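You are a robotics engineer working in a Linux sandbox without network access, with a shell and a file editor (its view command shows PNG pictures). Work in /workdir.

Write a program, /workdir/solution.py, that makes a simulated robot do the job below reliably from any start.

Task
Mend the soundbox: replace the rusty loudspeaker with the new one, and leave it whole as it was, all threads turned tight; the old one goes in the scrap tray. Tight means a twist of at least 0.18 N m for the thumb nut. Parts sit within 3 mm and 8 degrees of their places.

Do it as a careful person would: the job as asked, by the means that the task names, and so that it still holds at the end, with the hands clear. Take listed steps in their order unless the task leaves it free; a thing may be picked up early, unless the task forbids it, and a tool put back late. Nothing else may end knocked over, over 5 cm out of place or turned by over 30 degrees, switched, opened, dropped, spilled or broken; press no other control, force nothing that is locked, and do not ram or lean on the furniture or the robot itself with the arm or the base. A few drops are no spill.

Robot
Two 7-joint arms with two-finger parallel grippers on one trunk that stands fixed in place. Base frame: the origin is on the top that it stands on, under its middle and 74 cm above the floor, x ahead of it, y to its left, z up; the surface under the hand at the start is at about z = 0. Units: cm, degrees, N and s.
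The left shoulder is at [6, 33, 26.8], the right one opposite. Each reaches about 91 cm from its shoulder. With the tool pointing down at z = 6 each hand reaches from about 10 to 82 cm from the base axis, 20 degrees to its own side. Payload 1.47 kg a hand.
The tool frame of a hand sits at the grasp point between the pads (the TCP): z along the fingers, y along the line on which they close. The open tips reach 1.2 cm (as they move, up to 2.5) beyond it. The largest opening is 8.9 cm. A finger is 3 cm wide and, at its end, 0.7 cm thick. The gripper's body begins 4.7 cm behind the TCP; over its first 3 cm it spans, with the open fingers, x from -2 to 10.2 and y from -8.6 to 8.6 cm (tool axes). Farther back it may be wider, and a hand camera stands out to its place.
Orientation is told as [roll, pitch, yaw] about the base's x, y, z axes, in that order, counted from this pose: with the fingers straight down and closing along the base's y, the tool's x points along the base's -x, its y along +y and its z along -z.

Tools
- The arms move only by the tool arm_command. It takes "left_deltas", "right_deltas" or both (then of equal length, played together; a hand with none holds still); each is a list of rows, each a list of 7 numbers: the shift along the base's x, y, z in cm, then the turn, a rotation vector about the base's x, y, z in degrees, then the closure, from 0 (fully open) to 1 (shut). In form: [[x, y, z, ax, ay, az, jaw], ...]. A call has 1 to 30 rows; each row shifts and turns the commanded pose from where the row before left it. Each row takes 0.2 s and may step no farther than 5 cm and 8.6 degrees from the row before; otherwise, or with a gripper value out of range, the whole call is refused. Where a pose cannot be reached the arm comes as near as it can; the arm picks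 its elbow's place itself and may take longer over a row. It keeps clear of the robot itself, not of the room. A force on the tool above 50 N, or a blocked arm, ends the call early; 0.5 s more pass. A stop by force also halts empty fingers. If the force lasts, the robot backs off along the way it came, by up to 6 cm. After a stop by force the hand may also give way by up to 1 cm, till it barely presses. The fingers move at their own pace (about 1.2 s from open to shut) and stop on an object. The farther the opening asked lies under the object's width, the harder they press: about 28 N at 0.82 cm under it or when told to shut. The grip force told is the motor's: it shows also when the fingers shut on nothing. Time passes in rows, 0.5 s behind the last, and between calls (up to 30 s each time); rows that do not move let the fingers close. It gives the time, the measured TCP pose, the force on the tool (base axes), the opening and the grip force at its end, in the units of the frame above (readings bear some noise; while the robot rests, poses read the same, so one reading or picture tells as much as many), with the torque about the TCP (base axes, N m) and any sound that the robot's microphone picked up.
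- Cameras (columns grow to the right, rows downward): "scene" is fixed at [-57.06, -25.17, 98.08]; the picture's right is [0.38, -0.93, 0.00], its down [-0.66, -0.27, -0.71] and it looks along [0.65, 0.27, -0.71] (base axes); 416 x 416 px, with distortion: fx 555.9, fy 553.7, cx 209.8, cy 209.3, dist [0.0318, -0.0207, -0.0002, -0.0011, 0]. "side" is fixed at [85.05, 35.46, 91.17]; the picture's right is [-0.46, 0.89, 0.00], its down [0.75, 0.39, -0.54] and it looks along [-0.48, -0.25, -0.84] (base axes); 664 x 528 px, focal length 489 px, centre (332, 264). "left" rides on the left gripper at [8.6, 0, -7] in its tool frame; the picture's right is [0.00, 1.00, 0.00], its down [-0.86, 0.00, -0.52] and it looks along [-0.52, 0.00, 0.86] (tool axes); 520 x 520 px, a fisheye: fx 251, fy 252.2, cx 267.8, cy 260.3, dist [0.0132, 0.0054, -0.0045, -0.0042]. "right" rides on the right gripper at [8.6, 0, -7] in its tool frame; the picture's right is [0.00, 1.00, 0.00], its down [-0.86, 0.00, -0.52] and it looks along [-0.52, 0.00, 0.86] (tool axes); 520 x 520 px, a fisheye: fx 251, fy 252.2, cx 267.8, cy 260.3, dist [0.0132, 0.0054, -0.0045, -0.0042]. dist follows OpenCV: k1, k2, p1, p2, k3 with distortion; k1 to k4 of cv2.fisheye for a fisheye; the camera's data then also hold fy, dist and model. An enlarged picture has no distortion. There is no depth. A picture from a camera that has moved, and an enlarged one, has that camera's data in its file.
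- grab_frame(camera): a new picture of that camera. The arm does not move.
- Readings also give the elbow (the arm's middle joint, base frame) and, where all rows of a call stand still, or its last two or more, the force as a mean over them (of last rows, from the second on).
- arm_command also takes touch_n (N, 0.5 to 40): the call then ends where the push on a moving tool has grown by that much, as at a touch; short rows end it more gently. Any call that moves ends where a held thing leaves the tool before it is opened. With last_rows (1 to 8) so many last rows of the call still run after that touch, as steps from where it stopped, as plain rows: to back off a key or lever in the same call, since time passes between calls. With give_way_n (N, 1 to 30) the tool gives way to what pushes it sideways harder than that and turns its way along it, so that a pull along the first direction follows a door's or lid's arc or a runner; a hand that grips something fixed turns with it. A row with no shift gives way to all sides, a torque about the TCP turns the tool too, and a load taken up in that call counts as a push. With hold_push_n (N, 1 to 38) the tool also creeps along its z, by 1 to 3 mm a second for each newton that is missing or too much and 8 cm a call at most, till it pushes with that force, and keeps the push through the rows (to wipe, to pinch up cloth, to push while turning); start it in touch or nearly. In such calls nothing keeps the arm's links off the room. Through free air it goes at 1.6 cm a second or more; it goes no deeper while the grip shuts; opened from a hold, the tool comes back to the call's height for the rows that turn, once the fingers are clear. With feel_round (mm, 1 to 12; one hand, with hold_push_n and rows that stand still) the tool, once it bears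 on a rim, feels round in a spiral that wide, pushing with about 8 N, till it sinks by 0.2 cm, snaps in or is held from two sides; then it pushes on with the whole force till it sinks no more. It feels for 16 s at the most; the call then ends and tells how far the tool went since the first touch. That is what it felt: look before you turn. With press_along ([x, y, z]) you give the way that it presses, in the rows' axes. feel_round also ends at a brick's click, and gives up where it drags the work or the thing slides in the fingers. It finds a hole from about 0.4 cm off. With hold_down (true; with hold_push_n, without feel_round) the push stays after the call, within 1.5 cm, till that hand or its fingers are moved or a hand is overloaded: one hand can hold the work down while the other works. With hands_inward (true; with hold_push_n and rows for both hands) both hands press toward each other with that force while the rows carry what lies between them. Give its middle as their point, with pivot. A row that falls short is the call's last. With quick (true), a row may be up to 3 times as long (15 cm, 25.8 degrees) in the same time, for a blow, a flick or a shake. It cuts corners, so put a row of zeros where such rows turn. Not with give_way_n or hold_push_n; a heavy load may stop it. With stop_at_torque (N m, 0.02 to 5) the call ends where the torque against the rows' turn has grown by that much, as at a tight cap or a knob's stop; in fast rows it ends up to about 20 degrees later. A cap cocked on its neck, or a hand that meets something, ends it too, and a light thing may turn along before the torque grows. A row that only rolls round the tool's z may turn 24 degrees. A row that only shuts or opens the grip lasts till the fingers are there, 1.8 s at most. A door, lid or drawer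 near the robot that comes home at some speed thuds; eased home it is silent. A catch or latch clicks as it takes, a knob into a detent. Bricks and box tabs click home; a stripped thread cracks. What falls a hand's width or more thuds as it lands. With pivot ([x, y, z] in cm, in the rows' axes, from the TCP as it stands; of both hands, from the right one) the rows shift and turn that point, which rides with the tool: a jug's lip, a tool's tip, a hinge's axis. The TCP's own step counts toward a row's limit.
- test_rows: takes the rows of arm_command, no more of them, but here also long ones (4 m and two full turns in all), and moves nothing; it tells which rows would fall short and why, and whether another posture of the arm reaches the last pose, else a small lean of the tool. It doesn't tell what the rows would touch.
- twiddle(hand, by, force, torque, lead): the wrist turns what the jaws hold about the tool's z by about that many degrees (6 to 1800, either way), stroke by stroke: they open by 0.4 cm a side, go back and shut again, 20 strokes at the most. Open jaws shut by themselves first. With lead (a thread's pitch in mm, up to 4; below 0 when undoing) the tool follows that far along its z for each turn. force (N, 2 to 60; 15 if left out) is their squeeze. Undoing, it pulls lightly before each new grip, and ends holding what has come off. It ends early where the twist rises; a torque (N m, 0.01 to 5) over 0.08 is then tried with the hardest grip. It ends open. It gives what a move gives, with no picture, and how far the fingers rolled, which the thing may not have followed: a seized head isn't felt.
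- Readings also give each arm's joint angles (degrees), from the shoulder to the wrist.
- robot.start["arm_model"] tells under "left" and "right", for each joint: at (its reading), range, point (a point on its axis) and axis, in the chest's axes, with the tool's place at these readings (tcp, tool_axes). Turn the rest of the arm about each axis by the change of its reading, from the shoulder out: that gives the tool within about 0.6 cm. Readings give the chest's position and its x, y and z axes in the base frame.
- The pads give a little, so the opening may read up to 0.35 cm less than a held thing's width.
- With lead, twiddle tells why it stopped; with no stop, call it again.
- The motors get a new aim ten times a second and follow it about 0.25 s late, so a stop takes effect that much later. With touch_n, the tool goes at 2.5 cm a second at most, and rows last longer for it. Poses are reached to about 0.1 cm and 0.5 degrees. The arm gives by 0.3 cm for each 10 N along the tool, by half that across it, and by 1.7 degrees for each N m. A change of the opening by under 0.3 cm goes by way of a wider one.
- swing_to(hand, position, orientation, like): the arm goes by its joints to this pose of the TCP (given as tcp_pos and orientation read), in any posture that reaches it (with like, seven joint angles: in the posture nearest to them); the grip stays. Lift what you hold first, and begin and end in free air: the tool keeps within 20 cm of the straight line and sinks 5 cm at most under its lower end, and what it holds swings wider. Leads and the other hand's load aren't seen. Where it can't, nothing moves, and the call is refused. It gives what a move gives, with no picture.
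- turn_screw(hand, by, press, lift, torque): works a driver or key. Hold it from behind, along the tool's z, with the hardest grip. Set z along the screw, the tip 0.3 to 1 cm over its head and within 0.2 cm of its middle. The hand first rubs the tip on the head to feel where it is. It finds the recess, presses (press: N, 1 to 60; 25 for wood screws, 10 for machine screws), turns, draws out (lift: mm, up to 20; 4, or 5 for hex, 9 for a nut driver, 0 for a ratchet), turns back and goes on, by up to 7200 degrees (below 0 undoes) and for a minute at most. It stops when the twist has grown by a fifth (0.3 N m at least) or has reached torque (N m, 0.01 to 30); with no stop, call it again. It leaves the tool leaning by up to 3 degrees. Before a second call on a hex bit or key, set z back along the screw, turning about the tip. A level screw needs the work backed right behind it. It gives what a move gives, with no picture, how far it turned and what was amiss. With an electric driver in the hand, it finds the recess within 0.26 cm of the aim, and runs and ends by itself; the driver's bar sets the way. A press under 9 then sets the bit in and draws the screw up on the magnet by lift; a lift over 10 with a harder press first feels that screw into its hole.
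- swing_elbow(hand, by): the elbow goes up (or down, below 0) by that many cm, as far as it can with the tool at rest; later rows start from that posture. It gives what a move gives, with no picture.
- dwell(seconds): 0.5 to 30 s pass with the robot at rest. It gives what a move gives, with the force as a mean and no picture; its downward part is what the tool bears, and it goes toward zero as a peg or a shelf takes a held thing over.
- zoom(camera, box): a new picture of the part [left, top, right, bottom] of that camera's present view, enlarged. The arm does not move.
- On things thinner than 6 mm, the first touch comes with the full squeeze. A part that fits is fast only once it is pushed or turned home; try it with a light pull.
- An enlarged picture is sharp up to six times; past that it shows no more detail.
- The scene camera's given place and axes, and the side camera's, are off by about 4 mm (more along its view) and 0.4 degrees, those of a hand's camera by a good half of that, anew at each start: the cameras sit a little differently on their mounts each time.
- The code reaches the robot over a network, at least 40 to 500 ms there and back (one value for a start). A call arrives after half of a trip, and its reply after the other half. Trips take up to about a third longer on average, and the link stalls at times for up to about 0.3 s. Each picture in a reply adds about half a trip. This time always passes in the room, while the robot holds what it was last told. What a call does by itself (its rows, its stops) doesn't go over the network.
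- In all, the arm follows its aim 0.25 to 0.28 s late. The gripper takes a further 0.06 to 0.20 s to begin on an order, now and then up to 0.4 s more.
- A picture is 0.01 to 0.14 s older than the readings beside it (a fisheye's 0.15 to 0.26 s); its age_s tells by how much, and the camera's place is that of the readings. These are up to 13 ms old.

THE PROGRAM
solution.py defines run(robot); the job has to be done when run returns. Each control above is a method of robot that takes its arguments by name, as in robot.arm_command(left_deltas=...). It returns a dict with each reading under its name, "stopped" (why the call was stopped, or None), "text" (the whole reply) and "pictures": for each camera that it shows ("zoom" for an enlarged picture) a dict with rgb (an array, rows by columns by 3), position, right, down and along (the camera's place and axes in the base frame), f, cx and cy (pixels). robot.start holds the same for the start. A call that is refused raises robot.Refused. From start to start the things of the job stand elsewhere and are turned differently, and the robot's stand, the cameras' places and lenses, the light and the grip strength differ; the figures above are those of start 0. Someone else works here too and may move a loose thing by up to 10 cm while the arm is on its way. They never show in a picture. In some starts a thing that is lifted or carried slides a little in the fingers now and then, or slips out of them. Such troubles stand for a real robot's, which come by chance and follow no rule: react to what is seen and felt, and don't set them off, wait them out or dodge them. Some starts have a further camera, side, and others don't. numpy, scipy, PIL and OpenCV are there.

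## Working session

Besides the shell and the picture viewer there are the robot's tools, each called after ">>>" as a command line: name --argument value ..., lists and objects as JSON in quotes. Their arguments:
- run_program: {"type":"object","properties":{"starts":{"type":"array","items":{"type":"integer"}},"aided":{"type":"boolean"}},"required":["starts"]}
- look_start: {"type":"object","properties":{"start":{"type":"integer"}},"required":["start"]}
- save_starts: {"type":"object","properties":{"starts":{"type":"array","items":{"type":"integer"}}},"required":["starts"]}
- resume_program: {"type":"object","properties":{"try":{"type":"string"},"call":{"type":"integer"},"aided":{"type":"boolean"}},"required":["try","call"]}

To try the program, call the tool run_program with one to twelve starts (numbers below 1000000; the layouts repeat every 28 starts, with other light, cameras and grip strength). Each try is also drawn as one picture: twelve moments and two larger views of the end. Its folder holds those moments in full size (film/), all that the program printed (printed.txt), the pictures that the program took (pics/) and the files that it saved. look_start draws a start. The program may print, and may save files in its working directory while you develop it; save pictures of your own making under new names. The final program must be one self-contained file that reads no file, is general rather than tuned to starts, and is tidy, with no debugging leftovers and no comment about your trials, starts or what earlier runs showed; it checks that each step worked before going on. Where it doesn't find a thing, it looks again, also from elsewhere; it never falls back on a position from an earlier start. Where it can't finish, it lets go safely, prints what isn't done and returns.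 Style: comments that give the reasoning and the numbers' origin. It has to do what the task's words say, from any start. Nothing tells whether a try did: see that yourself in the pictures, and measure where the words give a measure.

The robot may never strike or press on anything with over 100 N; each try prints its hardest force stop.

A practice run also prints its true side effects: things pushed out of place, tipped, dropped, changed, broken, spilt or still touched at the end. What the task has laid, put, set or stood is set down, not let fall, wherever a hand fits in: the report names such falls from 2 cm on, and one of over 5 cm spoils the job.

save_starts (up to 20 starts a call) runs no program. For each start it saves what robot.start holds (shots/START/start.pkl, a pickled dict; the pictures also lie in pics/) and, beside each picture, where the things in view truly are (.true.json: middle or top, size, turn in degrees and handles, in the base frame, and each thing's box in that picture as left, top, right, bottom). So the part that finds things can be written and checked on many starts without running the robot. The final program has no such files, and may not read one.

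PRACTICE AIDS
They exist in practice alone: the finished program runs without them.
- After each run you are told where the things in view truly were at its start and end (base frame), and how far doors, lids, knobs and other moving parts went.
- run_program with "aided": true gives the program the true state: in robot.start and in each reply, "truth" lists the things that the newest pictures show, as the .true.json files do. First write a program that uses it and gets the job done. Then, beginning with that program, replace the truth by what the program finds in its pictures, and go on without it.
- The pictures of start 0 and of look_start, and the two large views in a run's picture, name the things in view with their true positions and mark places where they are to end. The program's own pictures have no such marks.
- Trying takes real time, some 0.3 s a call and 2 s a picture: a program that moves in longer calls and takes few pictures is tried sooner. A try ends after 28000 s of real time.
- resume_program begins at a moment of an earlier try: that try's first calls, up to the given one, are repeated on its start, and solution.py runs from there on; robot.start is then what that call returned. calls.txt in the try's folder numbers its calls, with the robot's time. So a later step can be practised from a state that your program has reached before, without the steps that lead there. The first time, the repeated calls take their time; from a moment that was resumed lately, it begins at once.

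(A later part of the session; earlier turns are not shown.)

```bash
cd /workdir && grep -A22 "TRUTH found \[(\[43.7" runs/028_start20/log.txt | cut -c1-210; echo ....; grep -B8 -A1 "SETBACK" runs/028_start5/log.txt | grep -v "^--" | cut -c1-150 | sed -n 11,42p; echo ....; grep -m3 -B1 "cannot" runs/028_start23/log.txt | cut -c1-260
```

```text
TRUTH found [([43.7, -52.0, 1.2], 90)] seen [43.55 -52.20 1.15] 93
443 r arm 11  [42.97 -52.81 13.60] [-0.4, 30.0, -148.0] F [-0.2, -0.3, -0.3] gap 8.85 j -86 -43  
445 r arm 1  [42.95 -52.80 13.58] [0.0, 30.0, -147.8] F [-0.5, 0.5, 0.3] gap 4.04 j -86 -43  
   TIP [43.55 -52.20 1.15] (30, -30)
450 r arm 21 {'touch_n': 4} [42.55 -52.88 3.86] [0.0, 30.0, -147.8] F [-0.4, 1.0, 0.4] gap 4.04 j -109 -42  
452 r arm 10 {'touch_n': 2.5} [42.52 -52.68 3.01] [0.0, 30.0, -147.8] F [0.5, 0.4, -0.1] gap 4.04 j -111 -42  
454 r arm 1  [42.52 -52.69 3.02] [0.0, 30.0, -147.8] F [0.5, -0.7, 0.2] gap 2.39 j -111 -42  
458 r arm 11  [42.91 -52.14 6.24] [0.8, -25.3, -148.7] F [0.1, 0.3, -0.5] gap 2.39 j -118 -15 stopped in row 11 (right hand): the arm was blocked; the commanded pose is now the measured one ['the right wrist le
SETBACK the right arm was stopped: stopped in row 11 (right hand): the arm was blocked; the commanded pose is now the measured one
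459 r arm 4  [42.76 -52.11 13.83] [0.7, -25.4, -148.8] F [0.2, -0.3, -0.2] gap 2.39 j -108 -23  ['hardest press of base, trunk or arm so far: 58 N']
TRUTH found [([42.2, -52.5, 11.7], 35)] seen [43.55 -52.20 1.15] 93
463 r arm 10  [42.79 -52.74 13.70] [0.1, 30.0, -147.6] F [0.2, 0.1, 0.3] gap 2.39 j -85 -48  ['hardest press of base, trunk or arm so far: 58 N']
464 r arm 1  [42.83 -52.72 13.70] [0.1, 29.9, -147.6] F [-0.1, 0.6, 0.1] gap 4.0 j -85 -48  ['heard: thud', 'hardest press of base, trunk or arm so far: 58 N']
   TIP [43.55 -52.20 1.15] (30, -30)
469 r arm 21 {'touch_n': 4} [42.66 -52.61 4.13] [0.0, 30.0, -148.1] F [0.1, -0.6, -0.4] gap 4.0 j -109 -48  ['hardest press of base, trunk or arm so far: 58 N']
472 r arm 13 {'touch_n': 2.5} [42.63 -52.88 3.04] [0.1, 30.0, -148.1] F [-0.2, -0.7, 0.4] gap 4.0 j -112 -48  ['hardest press of base, trunk or arm so far: 58 N']
474 r arm 1  [42.64 -52.88 3.04] [0.1, 30.0, -147.6] F [0.9, 0.9, 0.4] gap 0.0 j -112 -49  ['hardest press of base, trunk or arm so far: 58 N']
476 r arm 1  [42.64 -52.89 3.03] [0.1, 30.0, -147.6] F [0.1, -0.1, 0.2] gap 3.99 j -112 -49  ['hardest press of base, trunk or arm so far: 58 N']
478 r arm 8  [43.63 -52.13 13.62] [0.0, 0.1, -147.9] F [-0.7, 0.0, 0.8] gap 3.99 j -85 -35  ['hardest press of base, trunk or arm so far: 58 N']
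480 r arm 1  [43.66 -52.09 13.59] [0.0, 0.1, -147.9] F [-0.2, -0.6, -0.1] gap 8.89 j -86 -35  ['hardest press of base, trunk or arm so far: 58 N']
   fit 34  thumb nut [51.83 -62.00 1.26] yaw -9.2 tilt 92.8 edges 0.80 col 0.97
TRUTH tipped [([51.3, -62.4, 1.2], 90)] seen [51.06 -62.55 1.21] 93
484 r arm 1  [43.57 -52.20 13.93] [0.0, 0.2, -147.9] F [0.8, -0.1, -0.5] gap 8.89 j -84 -35  ['hardest press of base, trunk or arm so far: 58 N']
....
280 l arm 1  [28.57 53.62 12.62] [2.2, 1.0, -125.1] F [-0.3, 0.4, 0.0] gap 4.42 j -14 16  
   fit 20  thumb nut [29.04 53.50 -0.54] yaw 84.6 tilt 0.9 edges 0.91 col 0.97
285 l arm 17 {'touch_n': 5} [28.88 53.47 5.14] [0.1, 0.0, -125.2] F [1.3, 0.7, 0.3] gap 4.42 j -14 17  
   fit 21  thumb nut [29.04 53.45 -0.50] yaw 84.4 tilt 0.3 edges 0.93 col 0.97
288 l arm 11 {'touch_n': 5} [28.93 53.46 2.66] [0.1, 0.0, -125.2] F [0.1, -0.4, -0.4] gap 4.42 j -15 15  
289 l arm 2  [28.94 53.45 2.66] [-0.7, 0.0, -125.1] F [-0.3, 0.3, -0.1] gap 4.42 j -14 16  
290 l arm 1  [28.95 53.45 2.66] [-0.7, 0.0, -125.1] F [0.5, -0.4, -0.2] gap 2.5 j -14 16  
294 l arm 5 {'touch_n': 15} [28.82 53.45 9.99] [-0.7, -0.1, -125.1] F [-0.2, -0.1, 0.1] gap 0.0 j -13 19 stopped in row 4 (left hand): the held thing 
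SETBACK the left arm was stopped: stopped in row 4 (left hand): the held thing left the tool; the commanded pose is now the measured one
296 l arm 4  [28.71 53.38 19.58] [-0.7, 0.1, -125.2] F [-0.3, 0.1, 0.7] gap 0.0 j -11 20  
338 l arm 8  [29.94 49.00 13.58] [0.0, 44.9, -82.7] F [0.2, 0.1, -0.2] gap 4.19 j 46 111  
339 l arm 1  [29.94 49.00 13.57] [0.0, 44.9, -82.7] F [-0.2, -0.3, -0.7] gap 3.97 j 46 111  
   TIP [29.81 49.82 0.33] (45, -34)
344 l arm 21 {'touch_n': 4} [29.92 49.02 3.75] [0.0, 44.9, -82.2] F [0.3, 0.0, 0.3] gap 3.97 j 87 142  
347 l arm 12 {'touch_n': 2.5} [29.94 49.00 2.77] [0.0, 44.9, -82.7] F [0.9, 0.0, 0.1] gap 3.97 j 93 144 stopped in row 12 (left hand): the force on th
348 l arm 2  [29.92 48.98 2.95] [-0.1, 44.9, -82.7] F [-0.4, -0.6, -0.5] gap 3.97 j 92 143  
349 l arm 1  [29.93 48.97 2.96] [-0.1, 44.9, -82.7] F [1.0, -1.0, 1.3] gap 2.62 j 92 143  
352 l arm 13  [29.42 51.84 4.67] [0.1, -30.3, -82.6] F [-1.4, -0.5, -0.8] gap 0.0 j -8 25 stopped in row 13 (left hand): the held thing left the tool;
SETBACK the left arm was stopped: stopped in row 13 (left hand): the held thing left the tool; the commanded pose is now the measured one
354 l arm 4  [29.39 51.76 14.04] [0.1, -30.0, -82.7] F [-0.1, 0.5, -0.2] gap 0.0 j -10 33  
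365 l arm 1  [29.39 48.20 12.60] [0.3, 2.9, -145.5] F [0.1, -0.6, -0.9] gap 4.4 j 1 1  
   fit 30  thumb nut [29.98 48.50 -0.49] yaw 95.8 tilt 2.8 edges 0.89 col 0.97
369 l arm 16 {'touch_n': 5} [29.88 48.33 5.14] [-0.1, 0.2, -145.1] F [0.3, -0.3, 0.7] gap 4.4 j 1 2  
   fit 31  thumb nut [29.94 48.45 -0.52] yaw 95.7 tilt 0.2 edges 0.92 col 0.97
372 l arm 12 {'touch_n': 5} [29.76 48.34 2.57] [-0.1, 0.2, -145.1] F [-0.2, 0.0, -0.5] gap 4.4 j 1 2  
374 l arm 2  [29.85 48.37 2.68] [0.2, -0.4, -145.1] F [-0.3, 0.2, -0.7] gap 4.4 j 1 2  
375 l arm 1  [29.85 48.37 2.68] [0.2, -0.4, -145.6] F [0.1, 0.6, 0.1] gap 2.49 j 1 1  
377 l arm 5 {'touch_n': 15} [29.73 48.33 6.66] [0.2, -0.4, -145.6] F [-0.5, -0.2, 0.4] gap 0.0 j 1 1 stopped in row 2 (left hand): the held thing left
SETBACK the left arm was stopped: stopped in row 2 (left hand): the held thing left the tool; the commanded pose is now the measured one
379 l arm 6  [29.63 48.33 19.55] [0.1, -0.3, -145.6] F [-0.9, 0.0, -0.3] gap 0.0 j 0 1  
....
   held [-0.01 0.02 -2.79 0.36 -0.03 -90.67]
   cannot left [34.08 26.18 7.00] 0 left hand would fall short: row 7 (row 7: the arm would meet the robot's body; short by 1.0 cm and 7.0 degrees; no clear posture reaches the last pose from here; it does with the tool turned by [9.0, 
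   cannot left [34.08 26.18 7.00] 0 left hand would fall short: row 7 (row 7: the arm would meet the robot's body; short by 0.3 cm and 2.0 degrees; another posture of the arm reaches the last pose)
--
   held [0.04 0.02 -2.69 -0.31 0.10 -29.34]
   cannot left [33.85 25.90 7.00] 0 left hand would fall short: row 7, 8 (row 7: the arm would meet the robot's body; short by 0.6 cm and 5.0 degrees; no clear posture reaches the last pose from here; it does with the tool turned by [9.
```

View /workdir/runs/028_start20/film.png

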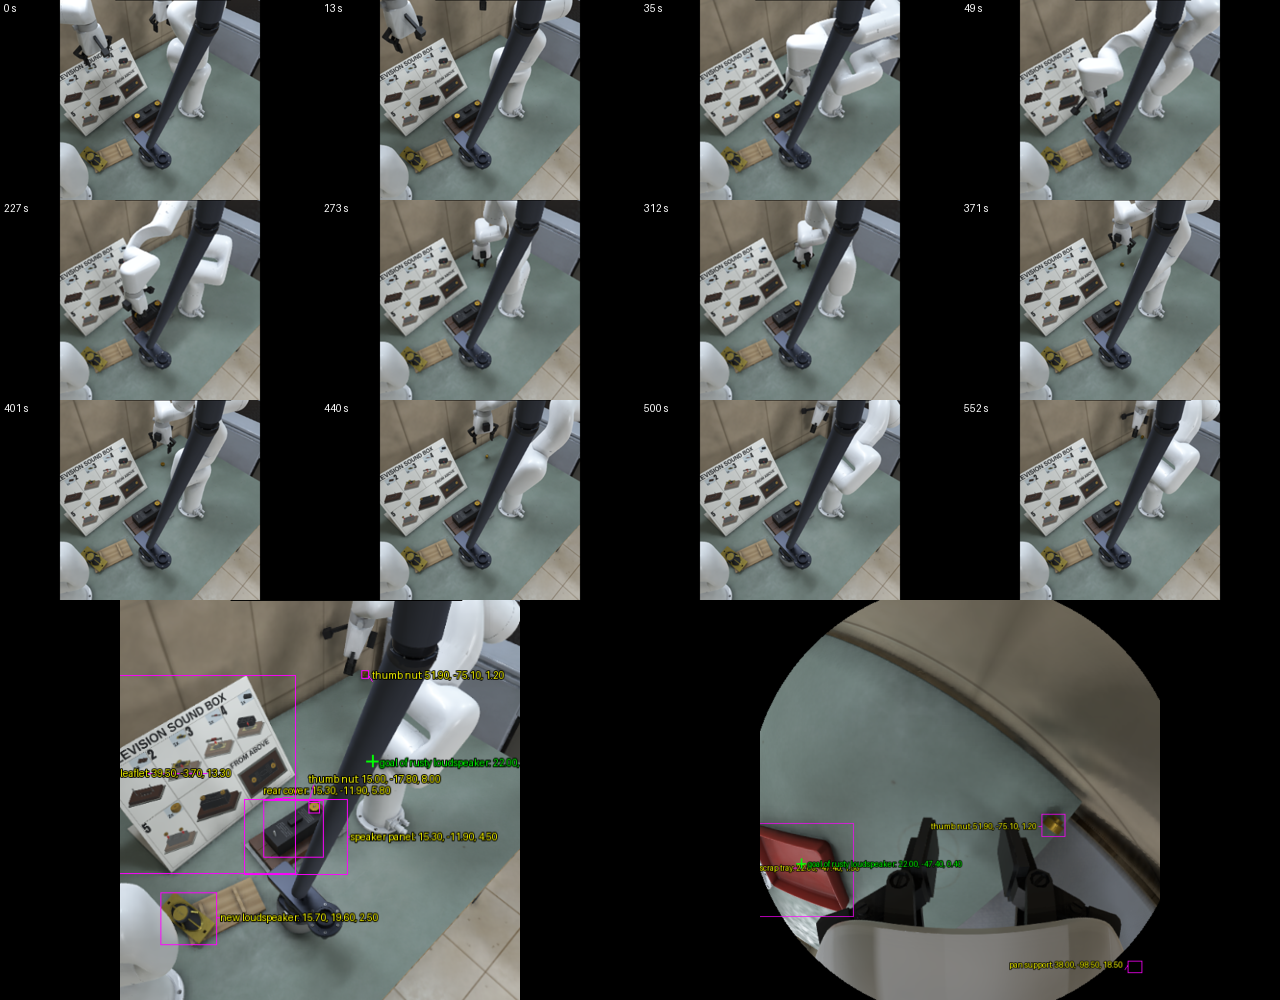

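```bash
cd /workdir; ls; wc -l src/*.py
```

```text
alltruth.py
build.py
cal1.py
cal2.py
col1.py
dev.py
ed.py
explib.py
fd2.py
fd3.py
fitdims.py
fits.py
ls_truth.py
mont.py
nutdim.py
nutfit.py
ortho.py
pics
replay.py
run_begin.py
run_drop.py
run_nut.py
run_x.py
runs
rv.py
shots
solution.py
src
start0
summ.py
t_hub.py
t_search.py
tile.py
v
  178 src/a_geo.py
  169 src/b_view.py
  167 src/c_things.py
  204 src/d_arm.py
  302 src/e_job.py
  443 src/f_work.py
   32 src/z_dbg.py
 1495 total
```

```bash
cd /workdir; cat src/f_work.py
```

```text
# ---------------------------------------------------------------------------------------------------------------------
# The job
# ---------------------------------------------------------------------------------------------------------------------

PITCH = 0.8  # of the nuts' thread, in mm
# N m. 0.18 is asked for; jolts in the wrist can end a stroke up to 0.07 early, and the pads slip at about 0.5.
TIGHT, FIRM = 0.26, 0.35
THREAD_LENGTH = 0.45  # a nut drops freely down its stud till it is this far over its seat

# Places (x, y, turn) on the tray's floor of 19 x 12 that leave the speaker's 13.4 x 5 at least 1 cm of room.
IN_TRAY = [(0, 0, 0), (0, 0, 20), (0, 0, -20), (1.5, 1.5, 0), (1.5, -1.5, 0), (-1.5, 1.5, 0), (-1.5, -1.5, 0)]

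# Where to aim next when a part lands on the studs' tips: again at the middle, then on ever wider rings around it.
AIMS = [(0, 0)] * 3 + [tuple(radius * heading(angle + turn)) for radius, turn in ((0.07, 0), (0.12, 45), (0.17, 0), (0.23, 45))
                       for angle in (0, 180, 90, 270)]

# How to roll a nut over: the point of the pads that holds it, and the hand's pitch on gripping and on letting go.
# It goes from its head onto its rim once turned by 65 degrees, and from its rim onto its hub once turned by 50. The
# camera leaves the hand 35 degrees on its own side, and at 45 only the corners of the pads reach down to the nut.
HEAD_TO_RIM = (1.1, 0, -2.3), (45, -34)
OFF_THE_RIM = (0, 0, -2.15), (30, -30)


class Mender(Bench):
    """Takes the soundbox apart and builds it up again with one hand, looking before and after each step."""

    def __init__(self, robot):
        super().__init__(robot)
        self.places = dict(self.built)
        self.places[self.new] = self.places[self.old]
        self.label, self.fallen_nut = None, None
        self.failed_grips, self.failed_spots = [], []

    def steps(self):
        """What is to be done, in the order of the leaflet: (what it is for, how, with which part)."""
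        return [("take off the", self.put_aside, part) for part in (*self.nuts, self.cover, self.strap)] + [
            ("scrap the", self.scrap, self.old)] + [
            ("fit the", self.build_in, part) for part in (self.new, self.strap, self.cover, *self.nuts)]

    # -----------------------------------------------------------------------------------------------------------------
    # Taking hold
    # -----------------------------------------------------------------------------------------------------------------

    def grips(self, part):
        """The hand poses that hold a part across its width, the handiest first."""
        middle = part.pose @ pose((0, 0, part.grip))
        if part in self.built:
            middle = pose(middle[:3, 3], yaw_of(self.panel.pose if part in self.nuts else middle))
            return sorted((middle, middle @ pose(yaw=180)), key=self.awkwardness)
        options = []
        # Where something is in the way, the hand may shift along the pads, or lean about the line on which they close.
        leans = [(0, 0)] + [(lean, 0.4) for lean in (0, 18, -18, 33, -33)]
        for turn, shift, (lean, lift) in product(range(0, 360, part.symmetry), (0, 0.6, -0.6), leans):
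            grip = middle @ pose(yaw=turn) @ pose((shift, 0, 0)) @ pitched(lean, (0, 0, -1.8)) @ pose((0, 0, lift))
            cost = self.awkwardness(grip) + 2 * (abs(shift) + lift) + abs(lean) / 8 + max(0, tilt_of(grip) - 25) / 4
            cost += 8 * min(self.obstruction(grip, part.width + 1.8, part), 2)
            cost += 4 * sum(norm(six_of(inv(failed) @ grip) / [1, 1, 1, 20, 20, 50]) < 1 for failed in self.failed_grips)
            if part not in (self.old, *self.nuts):
                cost += self.seats(part, inv(grip) @ part.pose)[0][0]
            options.append((cost, grip))
        return [grip for _, grip in sorted(options, key=lambda option: option[0])[:12]]

    def seats(self, part, held):
        """The ways a held part can go on the panel, as (cost, place), the best first. As it was before is preferred."""
        options = []
        for turn in range(0, 360, part.symmetry):
            place = self.places[part] @ pose(yaw=turn)
            hand = self.panel.pose @ place @ inv(held)
            # The panel is measured best with the camera over its middle line.
            askew = abs(wrap(yaw_of(hand) - yaw_of(self.panel.pose), 180)) / 20
            options.append((self.awkwardness(hand) + (askew if part in self.nuts else 1.2 * (turn > 0)), place))
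        return sorted(options, key=lambda option: option[0])

    def approach(self, part):
        """Brings the open fingers down around a part, following it if it has been moved."""
        arm = self.arm
        for _ in range(4):
            if part in self.built:
                self.view_panel()
            _, grip = self.go([(grip @ pose((0, 0, 7 if part in self.built else 10)), grip) for grip in self.grips(part)])
            arm.spread(part.width + 1.8)
            offset = inv(part.pose) @ grip
            for height in (2.5, 0):
                expected = part.pose
                view = self.enlarged(part.corners(part.pose, 1.2))
                if not self.check(part, view):
                    arm.rise(self.travel_height() + 4)
                    self.find([self.panel] * (part in self.built) + [part], [arm])
                    break
                if norm(part.pose[:3, 3] - expected[:3, 3]) > 1.5:
                    break
                if height and part in (self.old, self.new):
                    self.read_label(part, view)
                grip = part.pose @ offset if part not in self.nuts else pose(part.pose[:3, 3] - expected[:3, 3]) @ grip
                if part in self.built or tilt_of(grip) < 3:
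                    grip = pose(grip[:3, 3], yaw_of(grip))
                if arm.move(grip @ pose((0, 0, height)), step=0.5 if height else 0.25, touch_n=5):
                    self.failed_grips.append(grip)
                    arm.move(arm.pose @ pose((0, 0, 4)), step=1)
                    break
            else:
                arm.settle(grip, 0.07)
                return
        raise Setback(f"the fingers could not get around the {part.name}")

    def read_label(self, speaker, view):
        """Nothing but the label on its magnet tells a speaker's ends apart; the new one is turned like the old one."""
        x, y = np.meshgrid(np.linspace(-1.2, 1.2, 48), np.linspace(-0.5, 0.5, 20))
        light = view.at(view.project(apply(speaker.pose, np.dstack([x, y, 0 * x + speaker.size[2]]))), view.tints)[..., 2]
        label = cv2.GaussianBlur(light, (0, 0), 0.8) - cv2.GaussianBlur(light, (0, 0), 3)
        if speaker is self.old:
            self.label = label if self.label is None else self.label
        elif self.label is not None:
            alike = [cv2.matchTemplate(turned, self.label[2:-2, 2:-2], cv2.TM_CCOEFF_NORMED).max() for turned in (label, label[::-1, ::-1].copy())]
            log("   label", r2(alike))  #DBG
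            self.places[speaker] = self.places[self.old] @ pose(yaw=180 * int(np.argmax(alike)))

    def take(self, part):
        """Picks up a part from wherever it is, and lifts it clear of the work."""
        if self.carried is part:
            return
        self.approach(part)
        arm, held = self.arm, inv(self.arm.pose) @ part.pose
        if part in self.nuts and part in self.built and not self.undo_nut():
            raise Setback("the thumb nut did not come off")
        arm.spread(0)
        if abs(arm.gap - part.width) > 0.4:
            arm.spread(part.width + 2.2)
            raise Setback(f"the fingers missed the {part.name}")
        held[1, 3] = 0
        self.carried, self.held = part, held
        self.built.pop(part, None)
        if arm.rise(self.travel_height(), touch_n=15):
            raise Setback(f"the {part.name} is stuck")
        self.measure_hold()

    def measure_hold(self):
        """Makes sure that the part is still in the hand, and finds how it sits there. It can slide along the pads."""
        part, arm = self.carried, self.arm
        if arm.gap < part.width - 0.6:
            raise Setback(f"the {part.name} has slipped out of the fingers")
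        expected = arm.pose @ self.held
        view = self.enlarged(part.corners(expected, 0.6))
        slides = [(0, 0, 0)] + [(x, z, 0) for x in (-0.8, -0.4, 0, 0.4, 0.8) for z in (0, -0.5) if x or z]
        slides += [(0, 0, pitch) for pitch in (-14, -7, 7, 14)] * (part not in self.nuts)
        guesses = [arm.pose @ nudge([x, 0, z, 0, pitch, 0]) @ self.held for x, z, pitch in slides]
        freedom = (0.5, 0.15, 0.4, 1, 5, 2)
        if part in self.nuts:
            guesses, freedom = [T @ pose(yaw=yaw) for T in guesses for yaw in (0, 15)], (0.4, 0.4, 0.15, 1.5, 1.5, 8)
        T, edges = best_fit(view, part, guesses, freedom, [(self.panel, self.panel.pose)])
        log_fit(self, view, part, T, edges, tag="held")  #DBG
        if edges < 0.45:
            raise Setback(f"the {part.name} can't be made out in the hand")
        if part in self.nuts and abs(T[2, 3] - expected[2, 3]) < 0.2 and tilt_of(expected) < 2:
            T = at_known_height(view, part, T, expected[2, 3])
        self.held, part.pose = inv(view.hand) @ T, T
        log("   held", r2(six_of(self.held)))  #DBG

    def let_go(self):
        part, arm = self.carried, self.arm
        part.pose, self.carried = arm.pose @ self.held, None
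        arm.spread(part.width + 1.6)

    def twiddle(self, by, **options):
        return self.arm.call("twiddle", hand=self.arm.name, by=by, lead=math.copysign(PITCH, by), **options)

    def undo_nut(self):
        # A call lasts for about three turns, and the thread has between six and seven.
        for _ in range(8):
            stopped = self.twiddle(-1800)
            if any(end in stopped for end in ("come off", "hold nothing", "no room")):
                break
        return "come off" in stopped

    def tighten_nut(self):
        """Runs the nut down, nips it up, and makes sure that it then stands against the torque instead of turning on."""
        nipped = False
        for _ in range(8):
            stopped = self.twiddle(1800, torque=TIGHT)
            if "hold nothing" in stopped or "no room" in stopped:
                break
            if "rose to the torque" in stopped:
                if nipped and self.readings["fingers rolled"] < 30:
                    return True
                self.twiddle(90, torque=FIRM)
                nipped = True
        return False

    # -----------------------------------------------------------------------------------------------------------------
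    # Setting down
    # -----------------------------------------------------------------------------------------------------------------

    def set_down(self, targets):
        """Lowers the part in the hand at the first of the target poses that can be reached, till it rests, and lets go."""
        arm, part = self.arm, self.carried
        hands = [T @ inv(self.held) for T in targets]
        _, hand = self.go([(at_height(hand, self.travel_height()), hand) for hand in hands])
        target = hand @ self.held
        self.measure_hold()
        if part in self.nuts:
            target = pose(target[:3, 3], yaw_of(part.pose))
        hand = target @ inv(self.held)
        if not arm.move(at_height(hand, arm.pose[2, 3]), raised(hand, 0.7), step=0.5, touch_n=4):
            arm.move(raised(hand, -0.25), step=0.1, touch_n=2.5)
        if arm.pose[2, 3] > hand[2, 3] + 0.6:
            self.failed_spots.append(target[:2, 3])
            raise Setback(f"something is in the way under the {part.name}")
        if arm.gap < part.width - 0.6:
            raise Setback(f"the {part.name} has slipped out of the fingers")
        self.let_go()
        arm.rise(hand[2, 3] + 10)
        if not self.check(part):
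            self.find([part], [arm])

    def free_spots(self, part, pitches):
        """Poses on bare table for the part in the hand: in easy reach, near the panel, with room to pitch the hand."""
        lying = [thing for thing in self.things if thing not in self.built and thing is not part]
        room = self.table.distances([thing for thing in lying if thing in (self.panel, self.tray, self.new, self.cover)])
        distance = norm(self.table.points[..., :2] - self.arm.shoulder, axis=2)
        cells = np.argwhere((room > 4) & (distance > 20) & (distance < 68))
        cells = cells[(cells % 2 == 0).all(1)]
        xy, rows, options = self.table.points[tuple(cells.T)][:, :2], np.linspace(-1, 1, 5)[:, None], []
        others = np.concatenate([apply(thing.pose, rows * [thing.size[0] / 2 - 1, 0, 0])[:, :2] for thing in lying]
                                + [[spot] for spot in self.failed_spots] + [[self.other_arm.pose[:2, 3]]])
        cost = np.maximum(10 - room[tuple(cells.T)], 0) / 2 + norm(xy - self.panel.pose[:2, 3], axis=1) / 15
        cost += np.maximum(22 - norm(xy - self.other_arm.pose[:2, 3], axis=1), 0) / 4
        # The mast stands at the origin, and the gap between it and an arm's base is hardly wider than the hand.
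        cost += np.maximum(22 - norm(xy, axis=1), 0) / 2 + np.maximum(14 - xy[:, 0], 0) / 2
        cost += np.maximum(8 - norm(xy[:, None] - others, axis=2).min(1), 0)
        for index in np.argsort(cost)[:150]:
            for roll in (-90, -60, -30, 0, 30, 60, 90):
                hand = self.arm.from_polar(*self.arm.polar(pose((*xy[index], 0)))[:2], part.grip, roll)
                T = pose((*xy[index], 0), yaw_of(hand @ self.held))
                hands = [hand @ pitched(pitch) for pitch in pitches]
                line = np.r_[apply(T, rows * [part.size[0] / 2 - 1, 0, 0]), *(apply(H, (rows + 1) * [0, 0, 10]) for H in hands)][:, :2]
                around = ndimage.map_coordinates(room, (line - self.table.points[0, 0, :2]).T, order=1).min()
                around = min(around, norm(line[:, None] - others, axis=2).min() - 3) - part.size[1] / 2
                if around > 1:
                    options.append((cost[index] + max(0, 3.5 - around) + max(map(self.awkwardness, hands)), T))
        return [T for _, T in sorted(options, key=lambda option: option[0])[:120:10]]

    def put_aside(self, part, pitches=(0,)):
        self.take(part)
        self.wide(self.arm.name)
        spots = self.free_spots(part, pitches)
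        if not spots:
            self.change_viewpoint([self.arm], ~self.table.bare)
            raise Setback(f"there is no room for the {part.name}")
        self.set_down(spots)

    def scrap(self, part):
        """Lays the old speaker in the tray. The tray is measured from beside it, where the speaker does not hide it."""
        self.take(part)
        for _ in range(3):
            targets = [self.tray.pose @ pose((x, y, 0.4), turn + skew) for turn in (0, 180) for x, y, skew in IN_TRAY]
            targets.sort(key=lambda T: self.awkwardness(T @ inv(self.held)) + norm(six_of(inv(self.tray.pose) @ T)[:2]) / 2
                         + abs(wrap(yaw_of(T) - yaw_of(self.tray.pose), 180)) / 20)
            hands = [T @ inv(self.held) for T in targets]
            self.go([(at_height(hand @ pose((x, 0, 0)), self.travel_height() + 1), hand) for hand in hands for x in (6, 0)])
            expected = self.tray.pose
            if not self.check(self.tray):
                self.find([self.tray], [self.arm])
            elif norm(self.tray.pose[:2, 3] - expected[:2, 3]) < 1.5:
                break
        self.set_down([self.tray.pose @ inv(expected) @ T for T in targets])
        if not self.is_scrapped():
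            raise Setback(f"the {part.name} is not in the tray")

    def is_scrapped(self):
        self.arm.rise(CLEAR + 10)
        if not self.check(self.tray):
            self.find([self.tray, self.old], [self.arm])
        return (abs(self.old.corners(inv(self.tray.pose) @ self.old.pose)[:4]) < (10, 6.5, 2)).all()

    # -----------------------------------------------------------------------------------------------------------------
    # Building in
    # -----------------------------------------------------------------------------------------------------------------

    def onto_studs(self, part):
        """Lowers the part in the hand over the studs and down to its seat; returns its place on the panel."""
        arm, tips = self.arm, STUD_TOP - part.plate - part.seat
        places = [place for _, place in self.seats(part, self.held)]
        hands = [self.panel.pose @ place @ inv(self.held) for place in places]
        _, chosen = self.go([(at_height(hand, self.travel_height()), hand) for hand in hands])
        place = next(place for place, hand in zip(places, hands) if hand is chosen)

        def hand(height, aim=(0, 0)):
            return self.panel.pose @ pose((*aim, height)) @ place @ inv(self.held)

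        for aim in AIMS:
            self.measure_hold()
            if part in self.nuts:
                place = pose(place[:3, 3], yaw_of(inv(self.panel.pose) @ part.pose))
            if not self.check(self.panel) or norm(hand(0)[:2, 3] - arm.pose[:2, 3]) > 3:
                self.view_panel(z=self.travel_height() + 2)
                raise Setback("the panel is not where it was")
            clear = at_height(hand(0, aim), max(arm.pose[2, 3], hand(tips + 0.8)[2, 3]))
            if not arm.move(clear, hand(tips + 0.25, aim), step=0.5, touch_n=5):
                arm.settle(hand(tips + 0.25, aim), 0.04)
                touched = arm.move(hand(tips - 0.6, aim), step=0.1, touch_n=3)
                log("   AIM", part.name, r2(aim), "off", r2(six_of(inv(hand(tips)) @ arm.pose)), touched)  #DBG
                if arm.pose[2, 3] < hand(tips - 0.35)[2, 3]:
                    break
            arm.rise(hand(tips + 1.2)[2, 3])
        else:
            raise Setback(f"the {part.name} does not go over the studs")

        rest = THREAD_LENGTH if part in self.nuts else 0
        for _ in range(5):
            # A stud that rubs in its hole may end a move early.
            if arm.pose[2, 3] > hand(rest + 0.8)[2, 3] and arm.move(hand(rest + 0.5, aim), step=0.4, touch_n=7):
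                continue
            arm.move(hand(rest - 0.25, aim), step=0.1, touch_n=4)
            log("   SEAT", part.name, r2(six_of(inv(hand(rest)) @ arm.pose)))  #DBG
            self.measure_hold()
            if arm.pose[2, 3] < hand(rest + 0.2)[2, 3]:
                return place
        raise Setback(f"the {part.name} does not go down to its seat")

    def build_in(self, part):
        if not (part in self.built and self.is_seated(part)):
            self.take(part)
            self.built[part] = self.onto_studs(part)
        if part in self.nuts:
            # The wrist turns about its own axis, so a nut that has slid in the fingers is gripped anew.
            if self.carried and (norm(self.held[:3, 3] + [0, 0, part.grip]) > 0.3 or tilt_of(self.held) > 4):
                self.let_go()
            if self.carried is None:
                self.approach(part)
            self.carried = None
            tight = self.tighten_nut()
            self.arm.spread(part.width + 1.6)
            if not tight:
                raise Setback("the thumb nut did not come tight")
        elif self.carried:
            self.let_go()
        self.arm.rise(CLEAR + 4)
        if not self.is_seated(part):
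            raise Setback(f"the {part.name} does not sit in its place")

    def is_seated(self, part):
        """Looks whether a part lies in its place on the panel, well within the 3 mm and 8 degrees allowed."""
        view = self.view_panel()
        if not (self.check(part, view) or self.check(part)):
            return False
        error = inv(self.panel.pose @ self.built[part]) @ part.pose
        log("   SEATED", part.name, r2(six_of(error)))  #DBG
        return norm(error[:2, 3]) < 0.25 and abs(error[2, 3]) < 0.25 and tilt_of(error) < 4

    # -----------------------------------------------------------------------------------------------------------------
    # When something goes wrong
    # -----------------------------------------------------------------------------------------------------------------

    def recover(self):
        """Gets the hand clear of the work, and looks for the part that it held if that is gone."""
        part, arm = self.carried, self.arm
        if part is not None and arm.gap < part.width - 0.6:
            part.pose, self.carried = pose((*arm.pose[:2, 3], 0), yaw_of(part.pose)), None
            self.fallen_nut = part if part in self.nuts else None
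            arm.rise(CLEAR + 8)
            arm.spread(8.85)
            self.find([part], [arm])
        arm.rise(self.travel_height())
        if self.fallen_nut:
            self.stand_up(self.fallen_nut)
            self.fallen_nut = None

    def stand_up(self, nut):
        """A nut may fall on its rim or its head. It is taken to open table, where its height tells, and rolled over."""
        if self.carried is None and norm(six_of(inv(self.panel.pose @ self.places[nut]) @ nut.pose)[:5] / [1, 1, 3, 30, 30]) < 0.4:
            # It has dropped onto its stud, and may have caught the thread.
            self.built[nut] = self.places[nut]
            return
        in_the_open = False
        for _ in range(8):
            tilt = tilt_of(nut.pose)
            if self.carried is None and 70 < tilt < 110:
                self.tip(nut, yaw_of(nut.pose[:, 2:]), 180, *OFF_THE_RIM)
            elif tilt > 8 or not in_the_open:
                self.put_aside(nut, HEAD_TO_RIM[1])
                in_the_open = True
            elif nut.pose[2, 3] < -0.25:
                self.tip(nut, yaw_of(nut.pose), 30, *HEAD_TO_RIM)
            else:
                return
        raise Setback("the thumb nut could not be stood up")

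    def tip(self, nut, yaw, period, point, pitches):
        """Grips a nut at a point of the pads with the hand pitched one way, and lets go of it pitched the other way.

        The hand takes the yaw, give or take some periods, that is nearest to its own, so that the nut rolls on and not
        back. Where things are in the way it pitches by half as much, which still topples a nut off its rim.
        """
        arm, middle, options = self.arm, apply(nut.pose, NUT_MIDDLE), []
        for turn, share in product(yaw + np.arange(0, 360, period), (1, 0.5)):
            hands = [pose(middle, turn) @ pitched(share * pitch) @ inv(pose(point)) for pitch in pitches]
            cost = max(self.awkwardness(hand) + 4 * self.obstruction(raised(hand, 0.7), nut.width + 1.4, nut) for hand in hands)
            options.append((cost + abs(wrap(turn - yaw_of(arm.pose))) / 30 + 8 * (1 - share), *hands))
        options.sort(key=lambda option: option[0])
        _, grip, release = self.go([(at_height(grip, CLEAR + 2), grip, release) for _, grip, release in options[:4]])
        arm.spread(nut.width + 1.4)
        log("   TIP", r2(middle), pitches)  #DBG
        if arm.move(raised(grip, 1), step=0.5, touch_n=4) or arm.move(grip, step=0.1, touch_n=2.5):
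            arm.move(raised(arm.pose, 0.2))
        arm.spread(0)
        if abs(arm.gap - nut.width) < 0.4:
            arm.move(raised(grip, 3), raised(release, 3))
            arm.move(raised(release, -0.5), step=0.15, touch_n=2.5)
        arm.spread(nut.width + 1.4)
        arm.move(raised(arm.pose, 5), pose([*middle[:2], CLEAR + 2], yaw_of(grip)))
        arm.spread(8.85)
        self.find([nut], [arm])

    def withdraw(self):
        """Lays down what is still in the hand, and lifts the hand away from the work."""
        try:
            if self.carried is not None:
                self.put_aside(self.carried)
        except (Setback, self.robot.Refused) as trouble:
            print(f"The hand could not be emptied: {trouble}.")
        self.arm.rise(30)


def run(robot):
    mender = Mender(robot)
    steps = [("find the", lambda _: mender.begin(), mender.panel), *mender.steps()]
    for index, (verb, action, part) in enumerate(steps):
        log("STEP", verb, part.name)  #DBG
        for attempt in range(8):
            try:
                if attempt:
                    mender.recover()
                action(part)
                break
            except (Setback, robot.Refused) as trouble:
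                print(f"Trying to {verb} {part.name}: {trouble}.")
                log("SETBACK", trouble)  #DBG
        else:
            print("Not done: " + "; ".join(f"{verb} {part.name}" for verb, _, part in steps[index:]) + ".")
            break
    else:
        print("The soundbox is mended.")
    mender.withdraw()
```

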